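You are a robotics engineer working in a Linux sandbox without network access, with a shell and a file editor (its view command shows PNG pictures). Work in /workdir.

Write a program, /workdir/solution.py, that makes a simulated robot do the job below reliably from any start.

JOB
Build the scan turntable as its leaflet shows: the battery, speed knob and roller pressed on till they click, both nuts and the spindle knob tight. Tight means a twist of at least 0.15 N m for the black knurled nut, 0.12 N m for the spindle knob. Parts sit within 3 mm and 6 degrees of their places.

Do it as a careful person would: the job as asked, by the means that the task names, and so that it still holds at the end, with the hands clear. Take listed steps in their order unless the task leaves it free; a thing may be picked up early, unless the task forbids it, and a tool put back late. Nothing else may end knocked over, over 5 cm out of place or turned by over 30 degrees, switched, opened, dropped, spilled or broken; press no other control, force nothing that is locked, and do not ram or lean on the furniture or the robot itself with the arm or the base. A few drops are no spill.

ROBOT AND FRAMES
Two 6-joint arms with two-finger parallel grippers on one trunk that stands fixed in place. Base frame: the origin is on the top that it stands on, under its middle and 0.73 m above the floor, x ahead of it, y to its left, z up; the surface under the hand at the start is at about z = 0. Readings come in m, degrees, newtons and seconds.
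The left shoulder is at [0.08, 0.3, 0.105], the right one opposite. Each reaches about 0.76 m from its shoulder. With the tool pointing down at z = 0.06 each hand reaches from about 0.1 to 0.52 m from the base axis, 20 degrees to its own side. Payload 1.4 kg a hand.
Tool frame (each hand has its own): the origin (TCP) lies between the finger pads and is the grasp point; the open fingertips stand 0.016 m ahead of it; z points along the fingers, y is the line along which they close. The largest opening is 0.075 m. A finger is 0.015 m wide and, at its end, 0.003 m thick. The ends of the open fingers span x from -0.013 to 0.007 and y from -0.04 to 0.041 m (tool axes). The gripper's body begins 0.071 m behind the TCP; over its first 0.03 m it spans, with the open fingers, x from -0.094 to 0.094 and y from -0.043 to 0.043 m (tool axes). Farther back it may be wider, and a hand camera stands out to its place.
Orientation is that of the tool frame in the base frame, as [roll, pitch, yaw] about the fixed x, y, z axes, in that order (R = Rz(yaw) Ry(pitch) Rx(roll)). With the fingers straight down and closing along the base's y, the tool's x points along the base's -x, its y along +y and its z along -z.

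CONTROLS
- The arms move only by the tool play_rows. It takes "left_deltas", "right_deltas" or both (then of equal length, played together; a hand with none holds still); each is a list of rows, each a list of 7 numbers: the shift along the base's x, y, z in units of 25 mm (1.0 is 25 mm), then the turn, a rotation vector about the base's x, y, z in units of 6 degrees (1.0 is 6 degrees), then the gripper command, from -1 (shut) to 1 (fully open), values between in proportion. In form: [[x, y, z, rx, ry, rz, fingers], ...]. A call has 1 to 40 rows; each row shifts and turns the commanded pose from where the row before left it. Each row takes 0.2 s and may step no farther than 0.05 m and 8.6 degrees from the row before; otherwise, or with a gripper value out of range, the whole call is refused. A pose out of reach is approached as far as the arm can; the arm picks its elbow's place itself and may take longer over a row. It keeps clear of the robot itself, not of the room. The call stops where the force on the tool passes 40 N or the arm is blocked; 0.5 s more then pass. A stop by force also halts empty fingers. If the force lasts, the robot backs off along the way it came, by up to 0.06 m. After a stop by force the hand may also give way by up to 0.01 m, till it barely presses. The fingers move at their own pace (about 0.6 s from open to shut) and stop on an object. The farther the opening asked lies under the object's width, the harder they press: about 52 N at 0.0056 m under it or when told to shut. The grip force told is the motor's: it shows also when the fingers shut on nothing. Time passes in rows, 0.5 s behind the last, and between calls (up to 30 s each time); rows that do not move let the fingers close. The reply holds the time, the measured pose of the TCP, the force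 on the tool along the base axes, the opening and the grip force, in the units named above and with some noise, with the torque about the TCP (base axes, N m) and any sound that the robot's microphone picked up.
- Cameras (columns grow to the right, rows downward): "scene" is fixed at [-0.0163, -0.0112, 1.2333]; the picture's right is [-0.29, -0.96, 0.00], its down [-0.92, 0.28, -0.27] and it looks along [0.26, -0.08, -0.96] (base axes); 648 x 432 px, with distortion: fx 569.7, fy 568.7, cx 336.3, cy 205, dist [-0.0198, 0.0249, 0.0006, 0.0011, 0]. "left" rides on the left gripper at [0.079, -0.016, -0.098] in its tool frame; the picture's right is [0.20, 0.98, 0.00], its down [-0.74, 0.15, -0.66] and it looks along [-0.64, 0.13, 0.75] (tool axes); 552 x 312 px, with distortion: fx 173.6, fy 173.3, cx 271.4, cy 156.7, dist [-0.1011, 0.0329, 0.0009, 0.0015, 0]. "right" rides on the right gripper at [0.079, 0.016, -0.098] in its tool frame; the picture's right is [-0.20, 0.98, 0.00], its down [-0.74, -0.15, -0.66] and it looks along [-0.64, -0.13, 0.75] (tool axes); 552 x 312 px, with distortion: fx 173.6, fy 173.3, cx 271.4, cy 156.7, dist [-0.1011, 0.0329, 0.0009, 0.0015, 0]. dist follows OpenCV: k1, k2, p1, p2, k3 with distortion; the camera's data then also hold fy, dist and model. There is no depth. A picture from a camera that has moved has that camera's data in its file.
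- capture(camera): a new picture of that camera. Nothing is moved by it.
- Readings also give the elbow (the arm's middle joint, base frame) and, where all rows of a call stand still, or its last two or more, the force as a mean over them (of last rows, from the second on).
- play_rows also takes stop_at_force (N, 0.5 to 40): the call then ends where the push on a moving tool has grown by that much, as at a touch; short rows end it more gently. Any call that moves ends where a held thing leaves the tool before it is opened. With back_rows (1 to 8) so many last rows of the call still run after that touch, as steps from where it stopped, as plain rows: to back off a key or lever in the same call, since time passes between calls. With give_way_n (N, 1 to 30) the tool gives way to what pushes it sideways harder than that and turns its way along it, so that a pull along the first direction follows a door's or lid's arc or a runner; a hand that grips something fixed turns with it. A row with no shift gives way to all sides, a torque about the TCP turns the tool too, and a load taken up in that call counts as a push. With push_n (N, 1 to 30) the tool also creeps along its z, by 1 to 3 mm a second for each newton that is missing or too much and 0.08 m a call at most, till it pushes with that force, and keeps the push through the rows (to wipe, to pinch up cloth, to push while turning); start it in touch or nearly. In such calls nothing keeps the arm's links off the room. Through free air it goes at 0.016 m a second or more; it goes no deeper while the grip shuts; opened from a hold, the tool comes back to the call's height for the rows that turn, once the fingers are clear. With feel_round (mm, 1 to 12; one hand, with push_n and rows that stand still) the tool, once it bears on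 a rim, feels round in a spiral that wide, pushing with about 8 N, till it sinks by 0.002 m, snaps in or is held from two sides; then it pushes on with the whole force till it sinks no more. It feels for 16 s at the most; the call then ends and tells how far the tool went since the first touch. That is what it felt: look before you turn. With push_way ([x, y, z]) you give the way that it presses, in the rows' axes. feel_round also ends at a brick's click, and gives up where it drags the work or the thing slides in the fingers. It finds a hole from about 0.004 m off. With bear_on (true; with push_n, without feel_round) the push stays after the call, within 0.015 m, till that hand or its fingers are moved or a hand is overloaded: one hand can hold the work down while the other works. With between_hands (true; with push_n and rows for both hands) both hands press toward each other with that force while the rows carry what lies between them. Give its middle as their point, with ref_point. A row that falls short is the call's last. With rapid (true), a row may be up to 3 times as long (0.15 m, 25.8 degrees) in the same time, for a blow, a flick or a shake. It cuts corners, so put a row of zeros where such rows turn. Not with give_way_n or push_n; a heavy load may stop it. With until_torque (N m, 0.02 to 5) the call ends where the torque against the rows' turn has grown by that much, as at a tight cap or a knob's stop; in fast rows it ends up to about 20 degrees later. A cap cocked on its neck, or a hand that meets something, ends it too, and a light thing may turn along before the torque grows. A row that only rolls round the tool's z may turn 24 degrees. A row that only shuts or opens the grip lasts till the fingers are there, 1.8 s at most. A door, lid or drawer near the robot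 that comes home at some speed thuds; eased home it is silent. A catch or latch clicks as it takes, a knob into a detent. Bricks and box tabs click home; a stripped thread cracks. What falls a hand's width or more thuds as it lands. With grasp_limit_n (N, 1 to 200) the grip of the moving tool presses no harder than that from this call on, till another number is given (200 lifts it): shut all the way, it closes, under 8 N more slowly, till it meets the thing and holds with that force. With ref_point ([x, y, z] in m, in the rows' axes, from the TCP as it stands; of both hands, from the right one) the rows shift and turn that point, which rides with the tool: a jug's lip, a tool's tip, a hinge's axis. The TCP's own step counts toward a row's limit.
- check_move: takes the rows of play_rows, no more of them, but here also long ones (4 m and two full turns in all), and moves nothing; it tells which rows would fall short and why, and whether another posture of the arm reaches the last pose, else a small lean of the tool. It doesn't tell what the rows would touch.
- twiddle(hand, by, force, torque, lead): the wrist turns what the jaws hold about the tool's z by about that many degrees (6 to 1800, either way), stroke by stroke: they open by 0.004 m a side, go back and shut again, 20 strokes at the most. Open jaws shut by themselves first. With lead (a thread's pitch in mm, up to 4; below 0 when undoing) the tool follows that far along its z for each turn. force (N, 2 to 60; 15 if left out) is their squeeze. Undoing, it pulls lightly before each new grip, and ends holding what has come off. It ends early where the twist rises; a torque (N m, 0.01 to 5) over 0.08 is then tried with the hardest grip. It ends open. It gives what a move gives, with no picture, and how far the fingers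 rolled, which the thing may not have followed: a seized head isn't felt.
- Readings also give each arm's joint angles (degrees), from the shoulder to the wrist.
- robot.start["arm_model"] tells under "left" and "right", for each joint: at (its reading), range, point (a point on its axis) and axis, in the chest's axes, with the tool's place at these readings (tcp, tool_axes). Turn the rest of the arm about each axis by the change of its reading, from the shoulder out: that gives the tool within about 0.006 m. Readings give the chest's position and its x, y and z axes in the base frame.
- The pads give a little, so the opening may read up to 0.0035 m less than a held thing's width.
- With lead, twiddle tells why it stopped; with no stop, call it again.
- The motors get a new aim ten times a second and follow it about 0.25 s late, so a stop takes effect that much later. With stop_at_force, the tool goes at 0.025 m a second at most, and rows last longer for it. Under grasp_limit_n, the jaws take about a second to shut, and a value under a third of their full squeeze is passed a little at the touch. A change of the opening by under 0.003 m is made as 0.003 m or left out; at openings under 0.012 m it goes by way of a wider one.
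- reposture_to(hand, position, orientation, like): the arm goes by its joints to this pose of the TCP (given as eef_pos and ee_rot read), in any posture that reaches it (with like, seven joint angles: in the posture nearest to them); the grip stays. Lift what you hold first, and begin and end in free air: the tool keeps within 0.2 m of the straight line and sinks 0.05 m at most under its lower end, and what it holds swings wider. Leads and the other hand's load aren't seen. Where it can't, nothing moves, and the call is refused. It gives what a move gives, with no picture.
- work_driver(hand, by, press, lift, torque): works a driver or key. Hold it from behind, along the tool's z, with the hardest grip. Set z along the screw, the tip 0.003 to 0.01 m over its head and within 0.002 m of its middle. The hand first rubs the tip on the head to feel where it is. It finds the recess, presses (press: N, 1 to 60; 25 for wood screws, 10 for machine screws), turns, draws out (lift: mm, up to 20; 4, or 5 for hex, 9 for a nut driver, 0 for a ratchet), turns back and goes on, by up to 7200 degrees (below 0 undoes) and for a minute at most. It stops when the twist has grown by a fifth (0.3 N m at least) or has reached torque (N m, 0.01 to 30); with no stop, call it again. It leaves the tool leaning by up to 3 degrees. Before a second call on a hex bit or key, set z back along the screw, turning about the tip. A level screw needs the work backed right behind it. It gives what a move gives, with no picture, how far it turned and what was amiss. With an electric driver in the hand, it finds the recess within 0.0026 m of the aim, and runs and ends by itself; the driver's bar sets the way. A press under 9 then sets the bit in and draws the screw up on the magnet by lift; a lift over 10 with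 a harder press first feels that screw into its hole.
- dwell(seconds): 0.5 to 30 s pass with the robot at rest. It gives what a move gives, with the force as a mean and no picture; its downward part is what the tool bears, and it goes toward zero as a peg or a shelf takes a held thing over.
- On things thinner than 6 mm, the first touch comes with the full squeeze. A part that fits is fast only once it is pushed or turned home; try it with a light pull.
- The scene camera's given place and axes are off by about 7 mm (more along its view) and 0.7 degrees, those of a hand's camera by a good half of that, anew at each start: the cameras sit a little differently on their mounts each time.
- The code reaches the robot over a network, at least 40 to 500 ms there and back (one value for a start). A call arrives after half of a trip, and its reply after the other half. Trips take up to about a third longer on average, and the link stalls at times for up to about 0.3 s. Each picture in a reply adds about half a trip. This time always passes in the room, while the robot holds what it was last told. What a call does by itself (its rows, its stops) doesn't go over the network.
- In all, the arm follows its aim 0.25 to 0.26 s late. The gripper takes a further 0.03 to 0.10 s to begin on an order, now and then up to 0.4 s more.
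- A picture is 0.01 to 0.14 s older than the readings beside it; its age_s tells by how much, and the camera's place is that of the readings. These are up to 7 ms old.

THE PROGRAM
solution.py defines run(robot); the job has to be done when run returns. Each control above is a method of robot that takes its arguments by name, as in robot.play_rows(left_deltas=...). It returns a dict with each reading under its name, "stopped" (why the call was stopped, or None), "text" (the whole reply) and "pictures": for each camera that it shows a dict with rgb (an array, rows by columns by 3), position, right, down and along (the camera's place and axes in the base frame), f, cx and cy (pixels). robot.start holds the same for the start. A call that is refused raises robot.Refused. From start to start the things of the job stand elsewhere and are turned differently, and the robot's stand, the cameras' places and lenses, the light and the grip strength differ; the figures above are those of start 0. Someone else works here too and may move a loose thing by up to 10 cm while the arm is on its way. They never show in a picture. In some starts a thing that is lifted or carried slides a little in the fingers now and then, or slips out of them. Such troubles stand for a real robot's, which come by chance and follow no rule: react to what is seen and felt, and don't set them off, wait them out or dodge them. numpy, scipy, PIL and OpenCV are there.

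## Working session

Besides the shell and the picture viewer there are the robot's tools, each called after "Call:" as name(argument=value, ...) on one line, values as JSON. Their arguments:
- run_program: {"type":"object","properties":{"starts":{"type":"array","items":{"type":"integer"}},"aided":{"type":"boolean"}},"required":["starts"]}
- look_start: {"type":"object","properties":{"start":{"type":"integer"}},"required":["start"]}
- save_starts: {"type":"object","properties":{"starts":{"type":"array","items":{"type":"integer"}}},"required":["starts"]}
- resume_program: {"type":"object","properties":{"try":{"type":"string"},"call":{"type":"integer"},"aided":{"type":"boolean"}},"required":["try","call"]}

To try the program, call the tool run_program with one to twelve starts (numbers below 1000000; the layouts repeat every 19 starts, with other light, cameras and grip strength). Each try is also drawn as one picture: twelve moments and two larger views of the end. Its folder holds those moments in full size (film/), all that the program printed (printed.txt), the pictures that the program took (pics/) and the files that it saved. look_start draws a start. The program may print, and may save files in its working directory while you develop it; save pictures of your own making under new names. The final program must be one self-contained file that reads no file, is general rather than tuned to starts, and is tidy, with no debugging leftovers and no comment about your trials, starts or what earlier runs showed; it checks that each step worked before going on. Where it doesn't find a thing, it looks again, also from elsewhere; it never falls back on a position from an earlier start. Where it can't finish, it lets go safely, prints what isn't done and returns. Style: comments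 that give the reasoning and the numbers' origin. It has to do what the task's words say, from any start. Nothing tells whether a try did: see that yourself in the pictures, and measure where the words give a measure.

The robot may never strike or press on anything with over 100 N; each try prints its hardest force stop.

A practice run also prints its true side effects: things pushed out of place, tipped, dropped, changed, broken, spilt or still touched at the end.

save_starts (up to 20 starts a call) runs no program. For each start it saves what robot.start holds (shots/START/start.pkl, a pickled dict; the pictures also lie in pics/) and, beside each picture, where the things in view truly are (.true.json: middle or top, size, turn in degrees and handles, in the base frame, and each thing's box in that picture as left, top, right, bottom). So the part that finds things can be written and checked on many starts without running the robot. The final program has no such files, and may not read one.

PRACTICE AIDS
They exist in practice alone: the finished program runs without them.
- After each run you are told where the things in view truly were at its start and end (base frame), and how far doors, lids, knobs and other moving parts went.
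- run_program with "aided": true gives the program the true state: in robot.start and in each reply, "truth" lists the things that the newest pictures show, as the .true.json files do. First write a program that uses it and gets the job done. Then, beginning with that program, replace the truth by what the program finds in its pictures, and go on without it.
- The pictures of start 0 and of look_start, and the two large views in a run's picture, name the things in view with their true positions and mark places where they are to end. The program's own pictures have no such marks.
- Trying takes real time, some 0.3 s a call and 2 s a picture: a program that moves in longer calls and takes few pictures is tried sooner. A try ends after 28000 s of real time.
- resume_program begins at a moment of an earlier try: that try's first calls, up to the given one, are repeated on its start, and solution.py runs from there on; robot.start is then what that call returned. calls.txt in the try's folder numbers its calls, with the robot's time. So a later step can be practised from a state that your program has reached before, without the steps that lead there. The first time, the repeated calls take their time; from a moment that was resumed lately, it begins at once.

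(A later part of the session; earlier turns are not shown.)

Call:
run_program(starts=[14,33,26,29,36,37,21,38,39,41,42,43], aided=true)

```text
start 14: the program ran to its end; ended at 3166 s after 1396 calls; force stops 0; side effects: none; picture: runs/036_start14/film.png
truly, at the start (base frame, m): turntable base middle [0.407, -0.045, 0.048], turned -90.0 degrees; speed controller middle [0.521, 0.278, 0.016], turned 5.0 degrees; can motor middle [0.255, 0.064, 0.02], turned 53.0 degrees; idler wheel middle [0.601, 0.217, 0.006], turned 152.0 degrees; drum wheel middle [0.189, -0.024, 0.011], turned -154.0 degrees; ball post middle [0.287, -0.048, 0.026], turned -135.0 degrees; ball post middle [0.516, -0.013, 0.026], turned 77.0 degrees; ball post middle [0.332, -0.407, 0.026], turned 117.0 degrees; motor bridge middle [0.385, 0.242, 0.005], turned 72.0 degrees; scan platter middle [0.549, -0.367, 0.011], turned 28.0 degrees; marker peg middle [0.137, -0.171, 0.022], turned -117.0 degrees; marker peg middle [0.336, -0.273, 0.022], turned 27.0 degrees; marker peg middle [0.514, -0.113, 0.022], turned -106.0 degrees; battery pack middle [0.352, 0.133, 0.01], turned 174.0 degrees; speed knob middle [0.415, 0.15, 0.008], turned -130.0 degrees; drive roller middle [0.273, 0.161, 0.007], turned 107.0 degrees
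truly, at the end (base frame, m): turntable base middle [0.406, -0.046, 0.048], turned -90.0 degrees; speed controller middle [0.373, 0.042, 0.03], turned -90.0 degrees; idler wheel middle [0.406, -0.047, 0.05], turned 152.0 degrees; motor bridge middle [0.406, -0.016, 0.063], turned 90.0 degrees; scan platter middle [0.407, -0.098, 0.077], turned 30.0 degrees; marker peg middle [0.366, -0.074, 0.094], turned -13.0 degrees; marker peg middle [0.407, -0.145, 0.094], turned 10.0 degrees; marker peg middle [0.448, -0.074, 0.094], turned -121.0 degrees; battery pack middle [0.444, 0.042, 0.024], turned 90.0 degrees; speed knob middle [0.373, 0.042, 0.043], turned -127.0 degrees; black knurled nut middle [0.363, -0.017, 0.076], turned 165.0 degrees; black knurled nut middle [0.449, -0.017, 0.076], turned 140.0 degrees; spindle knob middle [0.406, -0.098, 0.097], turned 98.0 degrees; rubber fingertip middle [0.242, 0.51, 0.011], turned -90.0 degrees; brass thumb nut middle [0.262, 0.585, 0.008], turned -90.0 degrees; rubber fingertip middle [0.242, 0.45, 0.011], turned -82.0 degrees
70 ller l p1 r3 m94; 96 tery l p3; Trying anew: the motor does not sit in its place.
122 otor rrrl p2 m50,40,40,83; 415 knob l p1; 441 ller r p1; [479 868] route lacks 8
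468 dler l p1 m87; 492 drum r p1 m81; 517 post r p1 m76; 540 post r p1 m74; 563 post r p1 m67; 592 idge l p1 m90; 615 nut r p3 s18 T0.29; 749 nut l p3 s23 T0.30; 909 tter r p1 m78; 934 knob l p3 s28 T0.35; 1127  peg r p1 m86; 1158  peg r p9 r1 m79; Trying anew: the marker peg is not in the fingers as it should be.
1207  peg rr p1 m96; wall 2116 calls 1396 sim 3165

start 33: the program ran to its end; ended at 2832 s after 1054 calls; force stops 0; side effects: none; picture: runs/036_start33/film.png
truly, at the start (base frame, m): turntable base middle [0.407, -0.045, 0.048], turned -90.0 degrees; speed controller middle [0.521, 0.278, 0.016], turned 5.0 degrees; can motor middle [0.255, 0.064, 0.02], turned 53.0 degrees; idler wheel middle [0.601, 0.217, 0.006], turned 152.0 degrees; drum wheel middle [0.189, -0.024, 0.011], turned -154.0 degrees; ball post middle [0.287, -0.048, 0.026], turned -135.0 degrees; ball post middle [0.516, -0.013, 0.026], turned 77.0 degrees; ball post middle [0.332, -0.407, 0.026], turned 117.0 degrees; motor bridge middle [0.385, 0.242, 0.005], turned 72.0 degrees; scan platter middle [0.549, -0.367, 0.011], turned 28.0 degrees; marker peg middle [0.137, -0.171, 0.022], turned -117.0 degrees; marker peg middle [0.336, -0.273, 0.022], turned 27.0 degrees; marker peg middle [0.514, -0.113, 0.022], turned -106.0 degrees; battery pack middle [0.352, 0.133, 0.01], turned 174.0 degrees; speed knob middle [0.415, 0.15, 0.008], turned -130.0 degrees; drive roller middle [0.273, 0.161, 0.007], turned 107.0 degrees
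truly, at the end (base frame, m): turntable base middle [0.407, -0.045, 0.048], turned -90.0 degrees; speed controller middle [0.373, 0.042, 0.03], turned -90.0 degrees; can motor middle [0.408, -0.016, 0.034], turned 98.0 degrees; idler wheel middle [0.407, -0.047, 0.05], turned 152.0 degrees; ball post middle [0.449, -0.073, 0.04], turned -150.0 degrees; motor bridge middle [0.407, -0.016, 0.063], turned 90.0 degrees; scan platter middle [0.407, -0.097, 0.077], turned 151.0 degrees; marker peg middle [0.409, -0.145, 0.094], turned 107.0 degrees; marker peg middle [0.448, -0.072, 0.094], turned 122.0 degrees; marker peg middle [0.365, -0.074, 0.094], turned -105.0 degrees; battery pack middle [0.445, 0.043, 0.024], turned 90.0 degrees; speed knob middle [0.373, 0.042, 0.043], turned -129.0 degrees; drive roller middle [0.408, -0.016, 0.05], turned 121.0 degrees; black knurled nut middle [0.364, -0.016, 0.076], turned 149.0 degrees; black knurled nut middle [0.45, -0.016, 0.076], turned 160.0 degrees; spindle knob middle [0.407, -0.097, 0.097], turned 127.0 degrees
55 ller l p3 m94; 79 tery l p3; 105 otor r p1 m66; 134 knob l p1; 160 ller r p1; [198 446] route lacks 8
187 dler l p4 m81; 213 drum r p1 m83; 239 post r p1 m73; 262 post r p1 m82; Trying anew: the ball post is not where it was seen.
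[311 691] route lacks 4
285 post lr p1 m67; 321 idge l p1 m85; 344 nut r p4 s20 T0.31; 491 nut l p5 s24 T0.39; 659 tter r p1 m84; 685 knob r p3 s17 T0.47; 808  peg r p1 m90; 833  peg r p1 m70; 858  peg rr p4 m88; wall 1876 calls 1054 sim 2831

start 26: the program ran to its end; ended at 1987 s after 844 calls; force stops 0; side effects: none; picture: runs/036_start26/film.png
truly, at the start (base frame, m): turntable base middle [0.407, -0.059, 0.048], turned -74.0 degrees; speed controller middle [0.235, 0.144, 0.016], turned -118.0 degrees; can motor middle [0.148, 0.178, 0.02], turned -154.0 degrees; idler wheel middle [0.563, 0.253, 0.006], turned 146.0 degrees; drum wheel middle [0.467, 0.168, 0.011], turned -75.0 degrees; ball post middle [0.219, -0.101, 0.026], turned 97.0 degrees; ball post middle [0.402, -0.418, 0.026], turned 155.0 degrees; ball post middle [0.377, -0.255, 0.026], turned 178.0 degrees; motor bridge middle [0.299, 0.304, 0.005], turned 149.0 degrees; scan platter middle [0.467, -0.275, 0.011], turned -90.0 degrees; marker peg middle [0.468, -0.371, 0.022], turned -177.0 degrees; marker peg middle [0.183, -0.35, 0.022], turned -140.0 degrees; marker peg middle [0.255, -0.239, 0.022], turned -49.0 degrees; battery pack middle [0.313, 0.211, 0.01], turned 3.0 degrees; speed knob middle [0.193, -0.038, 0.008], turned -47.0 degrees; drive roller middle [0.197, 0.209, 0.007], turned 137.0 degrees
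truly, at the end (base frame, m): turntable base middle [0.408, -0.059, 0.048], turned -74.0 degrees; speed controller middle [0.351, 0.015, 0.03], turned -75.0 degrees; can motor middle [0.4, -0.032, 0.034], turned -140.0 degrees; idler wheel middle [0.408, -0.061, 0.05], turned 118.0 degrees; drum wheel middle [0.422, -0.109, 0.055], turned -57.0 degrees; ball post middle [0.376, -0.098, 0.04], turned 38.0 degrees; ball post middle [0.455, -0.075, 0.04], turned -114.0 degrees; ball post middle [0.435, -0.155, 0.04], turned 150.0 degrees; motor bridge middle [0.399, -0.032, 0.063], turned -74.0 degrees; scan platter middle [0.422, -0.109, 0.077], turned -70.0 degrees; marker peg middle [0.453, -0.072, 0.094], turned -97.0 degrees; marker peg middle [0.437, -0.154, 0.094], turned 177.0 degrees; marker peg middle [0.375, -0.1, 0.094], turned 59.0 degrees; battery pack middle [0.42, 0.036, 0.024], turned -74.0 degrees; speed knob middle [0.351, 0.015, 0.043], turned -47.0 degrees; black knurled nut middle [0.441, -0.02, 0.076], turned -84.0 degrees
54 ller l p2 m94; 77 tery l p3; [115 237] route lacks 5
102 otor r p3 m66; 129 knob l p1; 153 ller l p1; 177 dler l p1 m83; 203 drum l p6 m86; 232 post r p2 m77; 258 post r p1 m85; 284 post r p1 m58; 310 idge l p1 m91; 333 nut l p3 s18 T0.31; 467 nut r p4 s20 T0.37; 614 tter r p1 m81; 640 knob r p3 s17 T0.64; 769  peg r p1 m85; 793  peg r p1 m72; 817  peg r p2 m83; wall 1441 calls 844 sim 1986

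start 29: the program ran to its end; ended at 1921 s after 862 calls; force stops 0; side effects: none; picture: runs/036_start29/film.png
truly, at the start (base frame, m): turntable base middle [0.407, -0.095, 0.048], turned -90.0 degrees; speed controller middle [0.613, 0.206, 0.016], turned 68.0 degrees; can motor middle [0.45, 0.082, 0.02], turned 118.0 degrees; idler wheel middle [0.382, 0.165, 0.006], turned 105.0 degrees; drum wheel middle [0.09, 0.109, 0.011], turned -166.0 degrees; ball post middle [0.285, -0.124, 0.026], turned -21.0 degrees; ball post middle [0.144, -0.293, 0.026], turned -128.0 degrees; ball post middle [0.449, -0.255, 0.026], turned 160.0 degrees; motor bridge middle [0.507, 0.303, 0.005], turned 99.0 degrees; scan platter middle [0.521, -0.399, 0.011], turned 11.0 degrees; marker peg middle [0.276, -0.165, 0.022], turned -60.0 degrees; marker peg middle [0.248, -0.037, 0.022], turned -36.0 degrees; marker peg middle [0.195, -0.346, 0.022], turned 170.0 degrees; battery pack middle [0.322, 0.081, 0.01], turned 55.0 degrees; speed knob middle [0.142, -0.196, 0.008], turned 11.0 degrees; drive roller middle [0.258, -0.211, 0.007], turned 113.0 degrees
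truly, at the end (base frame, m): turntable base middle [0.406, -0.096, 0.048], turned -90.0 degrees; speed controller middle [0.372, -0.008, 0.03], turned 90.0 degrees; can motor middle [0.406, -0.067, 0.034], turned 42.0 degrees; idler wheel middle [0.406, -0.097, 0.05], turned 106.0 degrees; drum wheel middle [0.406, -0.148, 0.055], turned 105.0 degrees; ball post middle [0.407, -0.195, 0.04], turned 114.0 degrees; ball post middle [0.365, -0.124, 0.04], turned 38.0 degrees; ball post middle [0.448, -0.124, 0.04], turned 146.0 degrees; motor bridge middle [0.406, -0.067, 0.063], turned 91.0 degrees; scan platter middle [0.406, -0.147, 0.077], turned 34.0 degrees; marker peg middle [0.363, -0.127, 0.094], turned -58.0 degrees; marker peg middle [0.446, -0.12, 0.094], turned -63.0 degrees; marker peg middle [0.41, -0.195, 0.094], turned 126.0 degrees; battery pack middle [0.444, -0.008, 0.024], turned 90.0 degrees; speed knob middle [0.372, -0.008, 0.043], turned -18.0 degrees; black knurled nut middle [0.449, -0.067, 0.076], turned -159.0 degrees
55 ller l p2 m95; 80 tery r p5; Trying anew: the motor is not where it was seen.
109 otor ll p2 m72; [158 327] route lacks 5
145 knob l p1; 171 ller r p1; 197 dler l p1 m76; 221 drum r p1 m83; 249 post r p2 m74; 275 post r p1 m85; [315 592] route lacks 3
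304 post r p1 r1 m67; 329 idge l p1 m87; 352 nut r p3 s18 T0.29; 485 nut r p3 s18 T0.37; 631 tter r p1 m83; 657 knob r p4 s18 T0.70; 788  peg r p1 m85; 811  peg r p1 m96; 834  peg r p1 m84; wall 1539 calls 862 sim 1920

start 36: the program ran to its end; ended at 2284 s after 928 calls; force stops 0; side effects: none; picture: runs/036_start36/film.png
truly, at the start (base frame, m): turntable base middle [0.411, -0.149, 0.048], turned -90.0 degrees; speed controller middle [0.308, 0.113, 0.016], turned 73.0 degrees; can motor middle [0.489, 0.072, 0.02], turned 13.0 degrees; idler wheel middle [0.239, 0.048, 0.006], turned 179.0 degrees; drum wheel middle [0.284, -0.14, 0.011], turned -24.0 degrees; ball post middle [0.514, -0.06, 0.026], turned 32.0 degrees; ball post middle [0.228, -0.448, 0.026], turned -156.0 degrees; ball post middle [0.254, -0.265, 0.026], turned -17.0 degrees; motor bridge middle [0.404, 0.17, 0.005], turned -50.0 degrees; scan platter middle [0.445, -0.401, 0.011], turned -93.0 degrees; marker peg middle [0.256, -0.21, 0.022], turned 82.0 degrees; marker peg middle [0.178, -0.167, 0.022], turned -138.0 degrees; battery pack middle [0.537, 0.204, 0.01], turned -38.0 degrees; speed knob middle [0.139, -0.24, 0.008], turned -20.0 degrees; drive roller middle [0.196, -0.265, 0.007], turned -54.0 degrees; black knurled nut middle [0.368, 0.015, 0.008], turned -48.0 degrees
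truly, at the end (base frame, m): turntable base middle [0.41, -0.149, 0.048], turned -90.0 degrees; speed controller middle [0.377, -0.062, 0.03], turned 90.0 degrees; can motor middle [0.41, -0.121, 0.034], turned 58.0 degrees; idler wheel middle [0.41, -0.151, 0.05], turned -151.0 degrees; drum wheel middle [0.41, -0.201, 0.055], turned -24.0 degrees; ball post middle [0.452, -0.177, 0.04], turned 17.0 degrees; ball post middle [0.369, -0.177, 0.04], turned 10.0 degrees; ball post middle [0.41, -0.249, 0.04], turned -151.0 degrees; motor bridge middle [0.411, -0.12, 0.063], turned -90.0 degrees; scan platter middle [0.41, -0.201, 0.077], turned -90.0 degrees; marker peg middle [0.452, -0.177, 0.094], turned 158.0 degrees; marker peg middle [0.41, -0.248, 0.094], turned 38.0 degrees; marker peg middle [0.369, -0.177, 0.094], turned -48.0 degrees; battery pack middle [0.448, -0.061, 0.024], turned -89.0 degrees; speed knob middle [0.377, -0.062, 0.043], turned 52.0 degrees; drive roller middle [0.41, -0.121, 0.05], turned 66.0 degrees
60 ller r p1 m91; 86 tery l p3; 118 otor r p1 m74; 148 knob l p1; 187 ller r p1; 212 dler r p1 m91; 236 drum r p1 m88; 262 post r p1 m82; 286 post r p1 m89; Trying anew: the ball post is not where it was seen.
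314 post rr p1 m78; 360 idge r p1 m92; 387 nut r p3 s20 T0.45; Trying anew: the nut is not where it was seen.
523 nut rr p4 s18 T0.30; 697 tter r p1 m82; 723 knob r p4 s17 T0.37; 850  peg r p1 m83; 874  peg r p1 m86; 900  peg r p1 m86; wall 1611 calls 928 sim 2284

start 37: the program ran to its end; ended at 2778 s after 1059 calls; force stops 0; side effects: none; picture: runs/036_start37/film.png
truly, at the start (base frame, m): turntable base middle [0.401, -0.058, 0.048], turned -94.0 degrees; speed controller middle [0.197, 0.16, 0.016], turned -113.0 degrees; can motor middle [0.456, 0.203, 0.02], turned 64.0 degrees; idler wheel middle [0.316, 0.297, 0.006], turned 33.0 degrees; drum wheel middle [0.343, 0.136, 0.011], turned -115.0 degrees; ball post middle [0.23, -0.145, 0.026], turned 109.0 degrees; ball post middle [0.254, -0.299, 0.026], turned -124.0 degrees; ball post middle [0.139, -0.267, 0.026], turned 54.0 degrees; motor bridge middle [0.516, 0.309, 0.005], turned -166.0 degrees; scan platter middle [0.494, -0.357, 0.011], turned 88.0 degrees; marker peg middle [0.168, 0.04, 0.022], turned 30.0 degrees; marker peg middle [0.272, 0.011, 0.022], turned 74.0 degrees; marker peg middle [0.319, -0.396, 0.022], turned 79.0 degrees; battery pack middle [0.124, 0.121, 0.01], turned 169.0 degrees; speed knob middle [0.425, 0.114, 0.008], turned 175.0 degrees; drive roller middle [0.206, 0.03, 0.007], turned -103.0 degrees
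truly, at the end (base frame, m): turntable base middle [0.401, -0.058, 0.048], turned -94.0 degrees; speed controller middle [0.373, 0.032, 0.03], turned -94.0 degrees; can motor middle [0.403, -0.029, 0.034], turned 16.0 degrees; idler wheel middle [0.401, -0.06, 0.05], turned 58.0 degrees; ball post middle [0.358, -0.083, 0.04], turned -160.0 degrees; motor bridge middle [0.402, -0.03, 0.063], turned -94.0 degrees; scan platter middle [0.397, -0.11, 0.077], turned 147.0 degrees; marker peg middle [0.357, -0.084, 0.094], turned 43.0 degrees; marker peg middle [0.44, -0.088, 0.094], turned 56.0 degrees; marker peg middle [0.395, -0.158, 0.094], turned 105.0 degrees; battery pack middle [0.445, 0.027, 0.024], turned 86.0 degrees; speed knob middle [0.373, 0.032, 0.043], turned 171.0 degrees; black knurled nut middle [0.446, -0.032, 0.076], turned -157.0 degrees; black knurled nut middle [0.36, -0.026, 0.076], turned -112.0 degrees; spindle knob middle [0.397, -0.11, 0.097], turned 6.0 degrees; rubber fingertip middle [0.242, 0.51, 0.011], turned -90.0 degrees
54 ller r p1 m89; 80 tery l p3; [234 581] route lacks 4
221 otor l p1 m68; 244 knob l p1; 271 ller r p3; 295 dler l p1 m81; 319 drum r p1 m88; 351 post r p1 m77; 374 post r p1 m86; [412 922] route lacks 6
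398 post r p1 m88; 425 idge l p1 m91; 449 nut r p3 s18 T0.31; 591 nut r p3 s20 T0.33; 734 tter r p1 m84; 761 knob l p4 s33 T0.50; 988  peg r p1 m90; 1011  peg r p1 m82; 1034  peg r p1 m89; wall 1924 calls 1059 sim 2777

start 21: the program ran to its end; ended at 1987 s after 833 calls; force stops 0; side effects: none; picture: runs/036_start21/film.png
truly, at the start (base frame, m): turntable base middle [0.407, -0.095, 0.048], turned -90.0 degrees; speed controller middle [0.336, 0.227, 0.016], turned 17.0 degrees; can motor middle [0.51, -0.185, 0.02], turned -131.0 degrees; idler wheel middle [0.564, 0.163, 0.006], turned -167.0 degrees; drum wheel middle [0.421, 0.149, 0.011], turned -90.0 degrees; ball post middle [0.32, 0.079, 0.026], turned -107.0 degrees; ball post middle [0.191, -0.306, 0.026], turned 132.0 degrees; motor bridge middle [0.142, 0.015, 0.005], turned -13.0 degrees; scan platter middle [0.446, -0.308, 0.011], turned -85.0 degrees; marker peg middle [0.293, -0.233, 0.022], turned -22.0 degrees; marker peg middle [0.37, 0.067, 0.022], turned 81.0 degrees; marker peg middle [0.294, -0.174, 0.022], turned 53.0 degrees; battery pack middle [0.636, 0.218, 0.01], turned 94.0 degrees; speed knob middle [0.199, 0.002, 0.008], turned -26.0 degrees; drive roller middle [0.202, -0.068, 0.007], turned -123.0 degrees; black knurled nut middle [0.317, 0.137, 0.008], turned 177.0 degrees
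truly, at the end (base frame, m): turntable base middle [0.406, -0.096, 0.048], turned -90.0 degrees; speed controller middle [0.372, -0.007, 0.03], turned -90.0 degrees; can motor middle [0.407, -0.067, 0.034], turned -86.0 degrees; idler wheel middle [0.406, -0.097, 0.05], turned 178.0 degrees; ball post middle [0.407, -0.195, 0.04], turned -21.0 degrees; ball post middle [0.365, -0.124, 0.04], turned -48.0 degrees; motor bridge middle [0.406, -0.067, 0.063], turned -91.0 degrees; scan platter middle [0.406, -0.147, 0.077], turned -88.0 degrees; marker peg middle [0.364, -0.125, 0.094], turned 70.0 degrees; marker peg middle [0.407, -0.195, 0.094], turned 52.0 degrees; marker peg middle [0.447, -0.122, 0.094], turned 128.0 degrees; battery pack middle [0.444, -0.008, 0.024], turned 91.0 degrees; speed knob middle [0.372, -0.007, 0.043], turned -29.0 degrees; drive roller middle [0.407, -0.067, 0.05], turned 177.0 degrees; black knurled nut middle [0.449, -0.067, 0.076], turned 120.0 degrees; black knurled nut middle [0.363, -0.067, 0.076], turned 151.0 degrees
56 ller l p1 m95; 78 tery l p3; 105 otor r p1 m62; Trying anew: the speed knob is not between the fingers.
130 knob rl p1; 165 ller r p1; 190 dler l p1 m80; 214 drum r p1 m84; 245 post r p1 m84; 270 post r p1 r1 m93; 294 post r p1 m73; 317 idge r p1 m92; 340 nut r p3 s18 T0.30; 469 nut r p3 s18 T0.30; 606 tter r p1 m79; 632 knob r p3 s18 T0.51; 760  peg r p1 m89; 783  peg r p1 m91; 806  peg r p1 m96; wall 1595 calls 833 sim 1987

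start 38: the program ran to its end; ended at 2155 s after 891 calls; force stops 0; side effects: none; picture: runs/036_start38/film.png
truly, at the start (base frame, m): turntable base middle [0.411, -0.223, 0.048], turned -89.0 degrees; speed controller middle [0.357, 0.08, 0.016], turned 65.0 degrees; can motor middle [0.303, -0.127, 0.02], turned 64.0 degrees; idler wheel middle [0.458, -0.037, 0.006], turned 33.0 degrees; drum wheel middle [0.156, -0.215, 0.011], turned -170.0 degrees; ball post middle [0.256, -0.313, 0.026], turned -135.0 degrees; ball post middle [0.371, -0.6, 0.026], turned -52.0 degrees; ball post middle [0.095, -0.484, 0.026], turned -30.0 degrees; motor bridge middle [0.099, -0.07, 0.005], turned 170.0 degrees; scan platter middle [0.51, -0.577, 0.011], turned 52.0 degrees; marker peg middle [0.174, -0.319, 0.022], turned -54.0 degrees; marker peg middle [0.411, -0.417, 0.022], turned 166.0 degrees; marker peg middle [0.295, -0.345, 0.022], turned -113.0 degrees; battery pack middle [0.482, 0.1, 0.01], turned 107.0 degrees; speed knob middle [0.286, -0.05, 0.008], turned 57.0 degrees; drive roller middle [0.326, -0.021, 0.007], turned -130.0 degrees
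truly, at the end (base frame, m): turntable base middle [0.41, -0.222, 0.048], turned -89.0 degrees; speed controller middle [0.375, -0.135, 0.03], turned 90.0 degrees; can motor middle [0.41, -0.194, 0.034], turned 109.0 degrees; idler wheel middle [0.41, -0.224, 0.05], turned 48.0 degrees; drum wheel middle [0.411, -0.275, 0.055], turned -125.0 degrees; motor bridge middle [0.41, -0.194, 0.063], turned 91.0 degrees; scan platter middle [0.411, -0.274, 0.077], turned 31.0 degrees; marker peg middle [0.412, -0.322, 0.094], turned -132.0 degrees; marker peg middle [0.452, -0.249, 0.094], turned -116.0 degrees; marker peg middle [0.369, -0.251, 0.094], turned -98.0 degrees; battery pack middle [0.447, -0.134, 0.024], turned 91.0 degrees; speed knob middle [0.375, -0.135, 0.043], turned 43.0 degrees; drive roller middle [0.41, -0.194, 0.05], turned -99.0 degrees; black knurled nut middle [0.453, -0.193, 0.076], turned 158.0 degrees; black knurled nut middle [0.367, -0.194, 0.076], turned -123.0 degrees; spindle knob middle [0.411, -0.274, 0.097], turned 153.0 degrees
55 ller r p3 m93; 81 tery lr p4; 129 otor r p4 m67; 159 knob r p1; 185 ller r p1; 209 dler r p1 m82; 236 drum r p1 m85; 280 post r p1 m72; 303 post r p2 m85; 328 post r p7 m71; 358 idge r p2 m93; 384 nut r p3 s18 T0.28; 513 nut r p3 s18 T0.30; 651 tter r p1 m78; 677 knob r p3 s18 T0.60; 814  peg r p1 m84; 839  peg r p1 m97; 863  peg r p1 m78; wall 1630 calls 891 sim 2154

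start 39: the program ran to its end; ended at 1926 s after 931 calls; force stops 0; side effects: none; picture: runs/036_start39/film.png
truly, at the start (base frame, m): turntable base middle [0.4, -0.063, 0.048], turned -93.0 degrees; speed controller middle [0.37, 0.174, 0.016], turned -123.0 degrees; can motor middle [0.271, 0.282, 0.02], turned -177.0 degrees; idler wheel middle [0.495, 0.321, 0.006], turned -9.0 degrees; drum wheel middle [0.152, -0.034, 0.011], turned 179.0 degrees; ball post middle [0.262, -0.161, 0.026], turned 161.0 degrees; ball post middle [0.17, -0.173, 0.026], turned 39.0 degrees; ball post middle [0.259, -0.406, 0.026], turned -108.0 degrees; motor bridge middle [0.25, 0.059, 0.005], turned -99.0 degrees; scan platter middle [0.447, -0.305, 0.011], turned -89.0 degrees; marker peg middle [0.19, -0.113, 0.022], turned -154.0 degrees; marker peg middle [0.521, -0.105, 0.022], turned -133.0 degrees; marker peg middle [0.207, -0.217, 0.022], turned -118.0 degrees; battery pack middle [0.488, 0.148, 0.01], turned -135.0 degrees; speed knob middle [0.266, 0.172, 0.008], turned -125.0 degrees; drive roller middle [0.284, 0.123, 0.007], turned -73.0 degrees
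truly, at the end (base frame, m): turntable base middle [0.4, -0.064, 0.048], turned -92.0 degrees; speed controller middle [0.37, 0.025, 0.03], turned 88.0 degrees; can motor middle [0.402, -0.035, 0.034], turned -148.0 degrees; idler wheel middle [0.4, -0.065, 0.05], turned -117.0 degrees; drum wheel middle [0.398, -0.116, 0.055], turned 179.0 degrees; ball post middle [0.396, -0.163, 0.04], turned 113.0 degrees; ball post middle [0.441, -0.094, 0.04], turned -38.0 degrees; ball post middle [0.358, -0.09, 0.04], turned -21.0 degrees; motor bridge middle [0.402, -0.034, 0.063], turned -92.0 degrees; scan platter middle [0.398, -0.116, 0.077], turned -90.0 degrees; marker peg middle [0.439, -0.092, 0.094], turned 101.0 degrees; marker peg middle [0.398, -0.165, 0.094], turned -150.0 degrees; marker peg middle [0.357, -0.092, 0.094], turned -15.0 degrees; battery pack middle [0.442, 0.022, 0.024], turned 87.0 degrees; speed knob middle [0.37, 0.025, 0.043], turned 6.0 degrees; black knurled nut middle [0.444, -0.037, 0.076], turned 31.0 degrees
96 ller l p3 m94; 121 tery l p4; 148 otor l p1 m72; 172 knob l p1; 196 ller r p1; 226 dler l p1 m88; 251 drum r p1 m85; [292 464] route lacks 4
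278 post r p1 m81; 302 post r p1 m84; 327 post r p5 m78; 367 idge r p1 m89; 392 nut l p3 s18 T0.28; 533 nut r p3 s18 T0.29; 686 tter r p1 m82; 714 knob r p4 s18 T0.62; 846  peg r p1 m88; 873  peg r p4 m71; 902  peg r p1 m96; wall 1529 calls 931 sim 1926

start 41: the program ran to its end; ended at 2123 s after 978 calls; force stops 0; side effects: none; picture: runs/036_start41/film.png
truly, at the start (base frame, m): turntable base middle [0.355, -0.084, 0.048], turned -92.0 degrees; speed controller middle [0.102, -0.038, 0.016], turned -68.0 degrees; can motor middle [0.188, 0.021, 0.02], turned -149.0 degrees; idler wheel middle [0.437, 0.181, 0.006], turned 63.0 degrees; drum wheel middle [0.187, 0.217, 0.011], turned 169.0 degrees; ball post middle [0.161, -0.404, 0.026], turned 99.0 degrees; ball post middle [0.244, 0.007, 0.026], turned 56.0 degrees; ball post middle [0.228, -0.195, 0.026], turned -5.0 degrees; motor bridge middle [0.456, 0.273, 0.005], turned -48.0 degrees; scan platter middle [0.406, -0.376, 0.011], turned -87.0 degrees; marker peg middle [0.214, -0.333, 0.022], turned -175.0 degrees; marker peg middle [0.409, -0.241, 0.022], turned -24.0 degrees; battery pack middle [0.326, 0.128, 0.01], turned -161.0 degrees; speed knob middle [0.172, -0.203, 0.008], turned -141.0 degrees; drive roller middle [0.134, 0.156, 0.007], turned 87.0 degrees; black knurled nut middle [0.269, 0.074, 0.008], turned -20.0 degrees
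truly, at the end (base frame, m): turntable base middle [0.354, -0.084, 0.048], turned -92.0 degrees; speed controller middle [0.323, 0.005, 0.03], turned -92.0 degrees; idler wheel middle [0.354, -0.085, 0.05], turned -44.0 degrees; ball post middle [0.312, -0.111, 0.04], turned -69.0 degrees; motor bridge middle [0.354, -0.055, 0.063], turned -91.0 degrees; scan platter middle [0.352, -0.135, 0.077], turned -88.0 degrees; marker peg middle [0.354, -0.184, 0.094], turned 154.0 degrees; marker peg middle [0.393, -0.11, 0.094], turned -37.0 degrees; marker peg middle [0.31, -0.113, 0.094], turned 17.0 degrees; battery pack middle [0.394, 0.003, 0.024], turned 88.0 degrees; speed knob middle [0.323, 0.005, 0.043], turned -157.0 degrees; black knurled nut middle [0.312, -0.053, 0.076], turned -54.0 degrees; black knurled nut middle [0.398, -0.056, 0.076], turned 80.0 degrees; spindle knob middle [0.352, -0.136, 0.097], turned -115.0 degrees; gripper finger middle [0.266, 0.445, 0.031], turned -90.0 degrees; gripper finger middle [0.248, 0.369, 0.031], turned 94.0 degrees
97 ller l p7 m94; 126 tery l p3; Trying anew: the motor is not where it was seen.
[180 300] route lacks 3
152 otor rl p1 m52,76,83; 198 knob l p1; [244 421] route lacks 5
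229 ller r p2; 260 dler l p1 m78; 285 drum r p1 m79; 317 post r p1 m78; 341 post r p1 m72; [381 661] route lacks 4
364 post r p3 m81; Trying anew: the bridge is not where it was seen.
395 idge ll p2 m90; 427 nut r p3 s20 T0.37; 575 nut r p3 s18 T0.40; 709 tter r p1 m78; 735 knob r p3 s18 T0.62; 869  peg r p1 m89; 896  peg r p1 m96; 919  peg r p1 m72; wall 1557 calls 978 sim 2123

start 42: the program ran to its end; ended at 664 s after 380 calls; force stops 0; side effects: tt post2 is still touched; picture: runs/036_start42/film.png
truly, at the start (base frame, m): turntable base middle [0.407, -0.045, 0.048], turned -90.0 degrees; speed controller middle [0.297, 0.291, 0.016], turned 103.0 degrees; can motor middle [0.305, -0.152, 0.02], turned -147.0 degrees; idler wheel middle [0.535, 0.243, 0.006], turned -38.0 degrees; drum wheel middle [0.377, 0.129, 0.011], turned 12.0 degrees; ball post middle [0.472, -0.354, 0.026], turned 89.0 degrees; ball post middle [0.13, -0.345, 0.026], turned 121.0 degrees; motor bridge middle [0.15, 0.05, 0.005], turned -70.0 degrees; scan platter middle [0.586, -0.337, 0.011], turned 91.0 degrees; marker peg middle [0.265, -0.075, 0.022], turned -26.0 degrees; marker peg middle [0.466, -0.394, 0.022], turned 132.0 degrees; marker peg middle [0.252, 0.057, 0.022], turned 55.0 degrees; battery pack middle [0.438, 0.292, 0.01], turned -19.0 degrees; speed knob middle [0.463, 0.136, 0.008], turned 121.0 degrees; drive roller middle [0.227, 0.197, 0.007], turned 142.0 degrees; black knurled nut middle [0.504, -0.118, 0.008], turned -15.0 degrees
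truly, at the end (base frame, m): turntable base middle [0.407, -0.045, 0.048], turned -90.0 degrees; speed controller middle [0.372, 0.043, 0.03], turned 90.0 degrees; can motor middle [0.407, -0.017, 0.034], turned -103.0 degrees; idler wheel middle [0.407, -0.046, 0.05], turned -68.0 degrees; drum wheel middle [0.407, -0.097, 0.055], turned 12.0 degrees; ball post middle [0.407, -0.145, 0.04], turned 134.0 degrees; ball post middle [0.13, -0.345, 0.026], turned 121.0 degrees; ball post middle [0.142, -0.324, 0.178], turned 139.0 degrees; motor bridge middle [0.15, 0.05, 0.005], turned -70.0 degrees; scan platter middle [0.586, -0.337, 0.011], turned 91.0 degrees; marker peg middle [0.265, -0.075, 0.022], turned -26.0 degrees; marker peg middle [0.466, -0.394, 0.022], turned 132.0 degrees; marker peg middle [0.252, 0.057, 0.022], turned 55.0 degrees; battery pack middle [0.445, 0.043, 0.024], turned -90.0 degrees; speed knob middle [0.372, 0.043, 0.043], turned 120.0 degrees; drive roller middle [0.407, -0.017, 0.05], turned -111.0 degrees
54 ller l p2 m88; 79 tery l p3; 105 otor r p1 m72; 129 knob l p1; 155 ller l p1; 182 dler l p1 m79; 207 drum r p1 m81; 233 post r p1 m81; [363 590] route lacks 4
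Trying anew: out of reach.
[366 594] route lacks 4
Trying anew: out of reach.
[369 611] route lacks 4
Trying anew: out of reach.
[372 627] route lacks 9
Trying anew: out of reach.
Trying anew: out of reach.
Trying anew: out of reach.
257 post r p0; GAVE UP
wall 666 calls 380 sim 664

start 43: the program ran to its end; ended at 1973 s after 871 calls; force stops 0; side effects: none; picture: runs/036_start43/film.png
truly, at the start (base frame, m): turntable base middle [0.407, -0.045, 0.048], turned -90.0 degrees; speed controller middle [0.135, 0.088, 0.016], turned -122.0 degrees; can motor middle [0.562, 0.263, 0.02], turned 62.0 degrees; idler wheel middle [0.111, 0.176, 0.006], turned 120.0 degrees; drum wheel middle [0.47, 0.299, 0.011], turned 84.0 degrees; ball post middle [0.503, -0.354, 0.026], turned 107.0 degrees; ball post middle [0.131, -0.163, 0.026], turned 23.0 degrees; ball post middle [0.287, -0.409, 0.026], turned -159.0 degrees; motor bridge middle [0.426, 0.144, 0.005], turned 104.0 degrees; scan platter middle [0.453, -0.258, 0.011], turned 0.0 degrees; marker peg middle [0.192, -0.109, 0.022], turned 37.0 degrees; marker peg middle [0.381, -0.414, 0.022], turned -42.0 degrees; battery pack middle [0.324, 0.326, 0.01], turned 18.0 degrees; speed knob middle [0.134, -0.014, 0.008], turned 86.0 degrees; drive roller middle [0.24, -0.113, 0.007], turned 139.0 degrees; black knurled nut middle [0.289, -0.117, 0.008], turned -160.0 degrees
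truly, at the end (base frame, m): turntable base middle [0.406, -0.046, 0.048], turned -90.0 degrees; speed controller middle [0.372, 0.043, 0.03], turned -91.0 degrees; idler wheel middle [0.406, -0.047, 0.05], turned -106.0 degrees; drum wheel middle [0.406, -0.098, 0.055], turned 86.0 degrees; ball post middle [0.447, -0.073, 0.04], turned -179.0 degrees; ball post middle [0.365, -0.074, 0.04], turned 128.0 degrees; ball post middle [0.407, -0.146, 0.04], turned 81.0 degrees; motor bridge middle [0.406, -0.017, 0.063], turned 90.0 degrees; scan platter middle [0.406, -0.097, 0.077], turned 33.0 degrees; marker peg middle [0.364, -0.075, 0.094], turned 54.0 degrees; marker peg middle [0.409, -0.145, 0.094], turned -16.0 degrees; marker peg middle [0.446, -0.071, 0.094], turned 35.0 degrees; battery pack middle [0.444, 0.042, 0.024], turned -90.0 degrees; speed knob middle [0.372, 0.043, 0.043], turned 100.0 degrees; black knurled nut middle [0.449, -0.017, 0.076], turned -120.0 degrees; black knurled nut middle [0.363, -0.017, 0.076], turned -58.0 degrees
55 ller l p1 m94; 78 tery l p3; 107 otor l p1 m75; 131 knob l p1; 157 ller r p1; 182 dler l p1 r3 m86; 248 drum l p1 m84; [285 516] route lacks 4
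272 post r p1 m76; 295 post r p1 m81; 319 post r p4 m80; 348 idge l p1 m91; 371 nut r p4 s18 T0.34; 508 nut r p3 s20 T0.34; 641 tter r p1 m84; 668 knob r p4 s18 T0.44; 799  peg r p1 m92; 822  peg r p1 m76; 846  peg r p1 m90; wall 1611 calls 871 sim 1972
```

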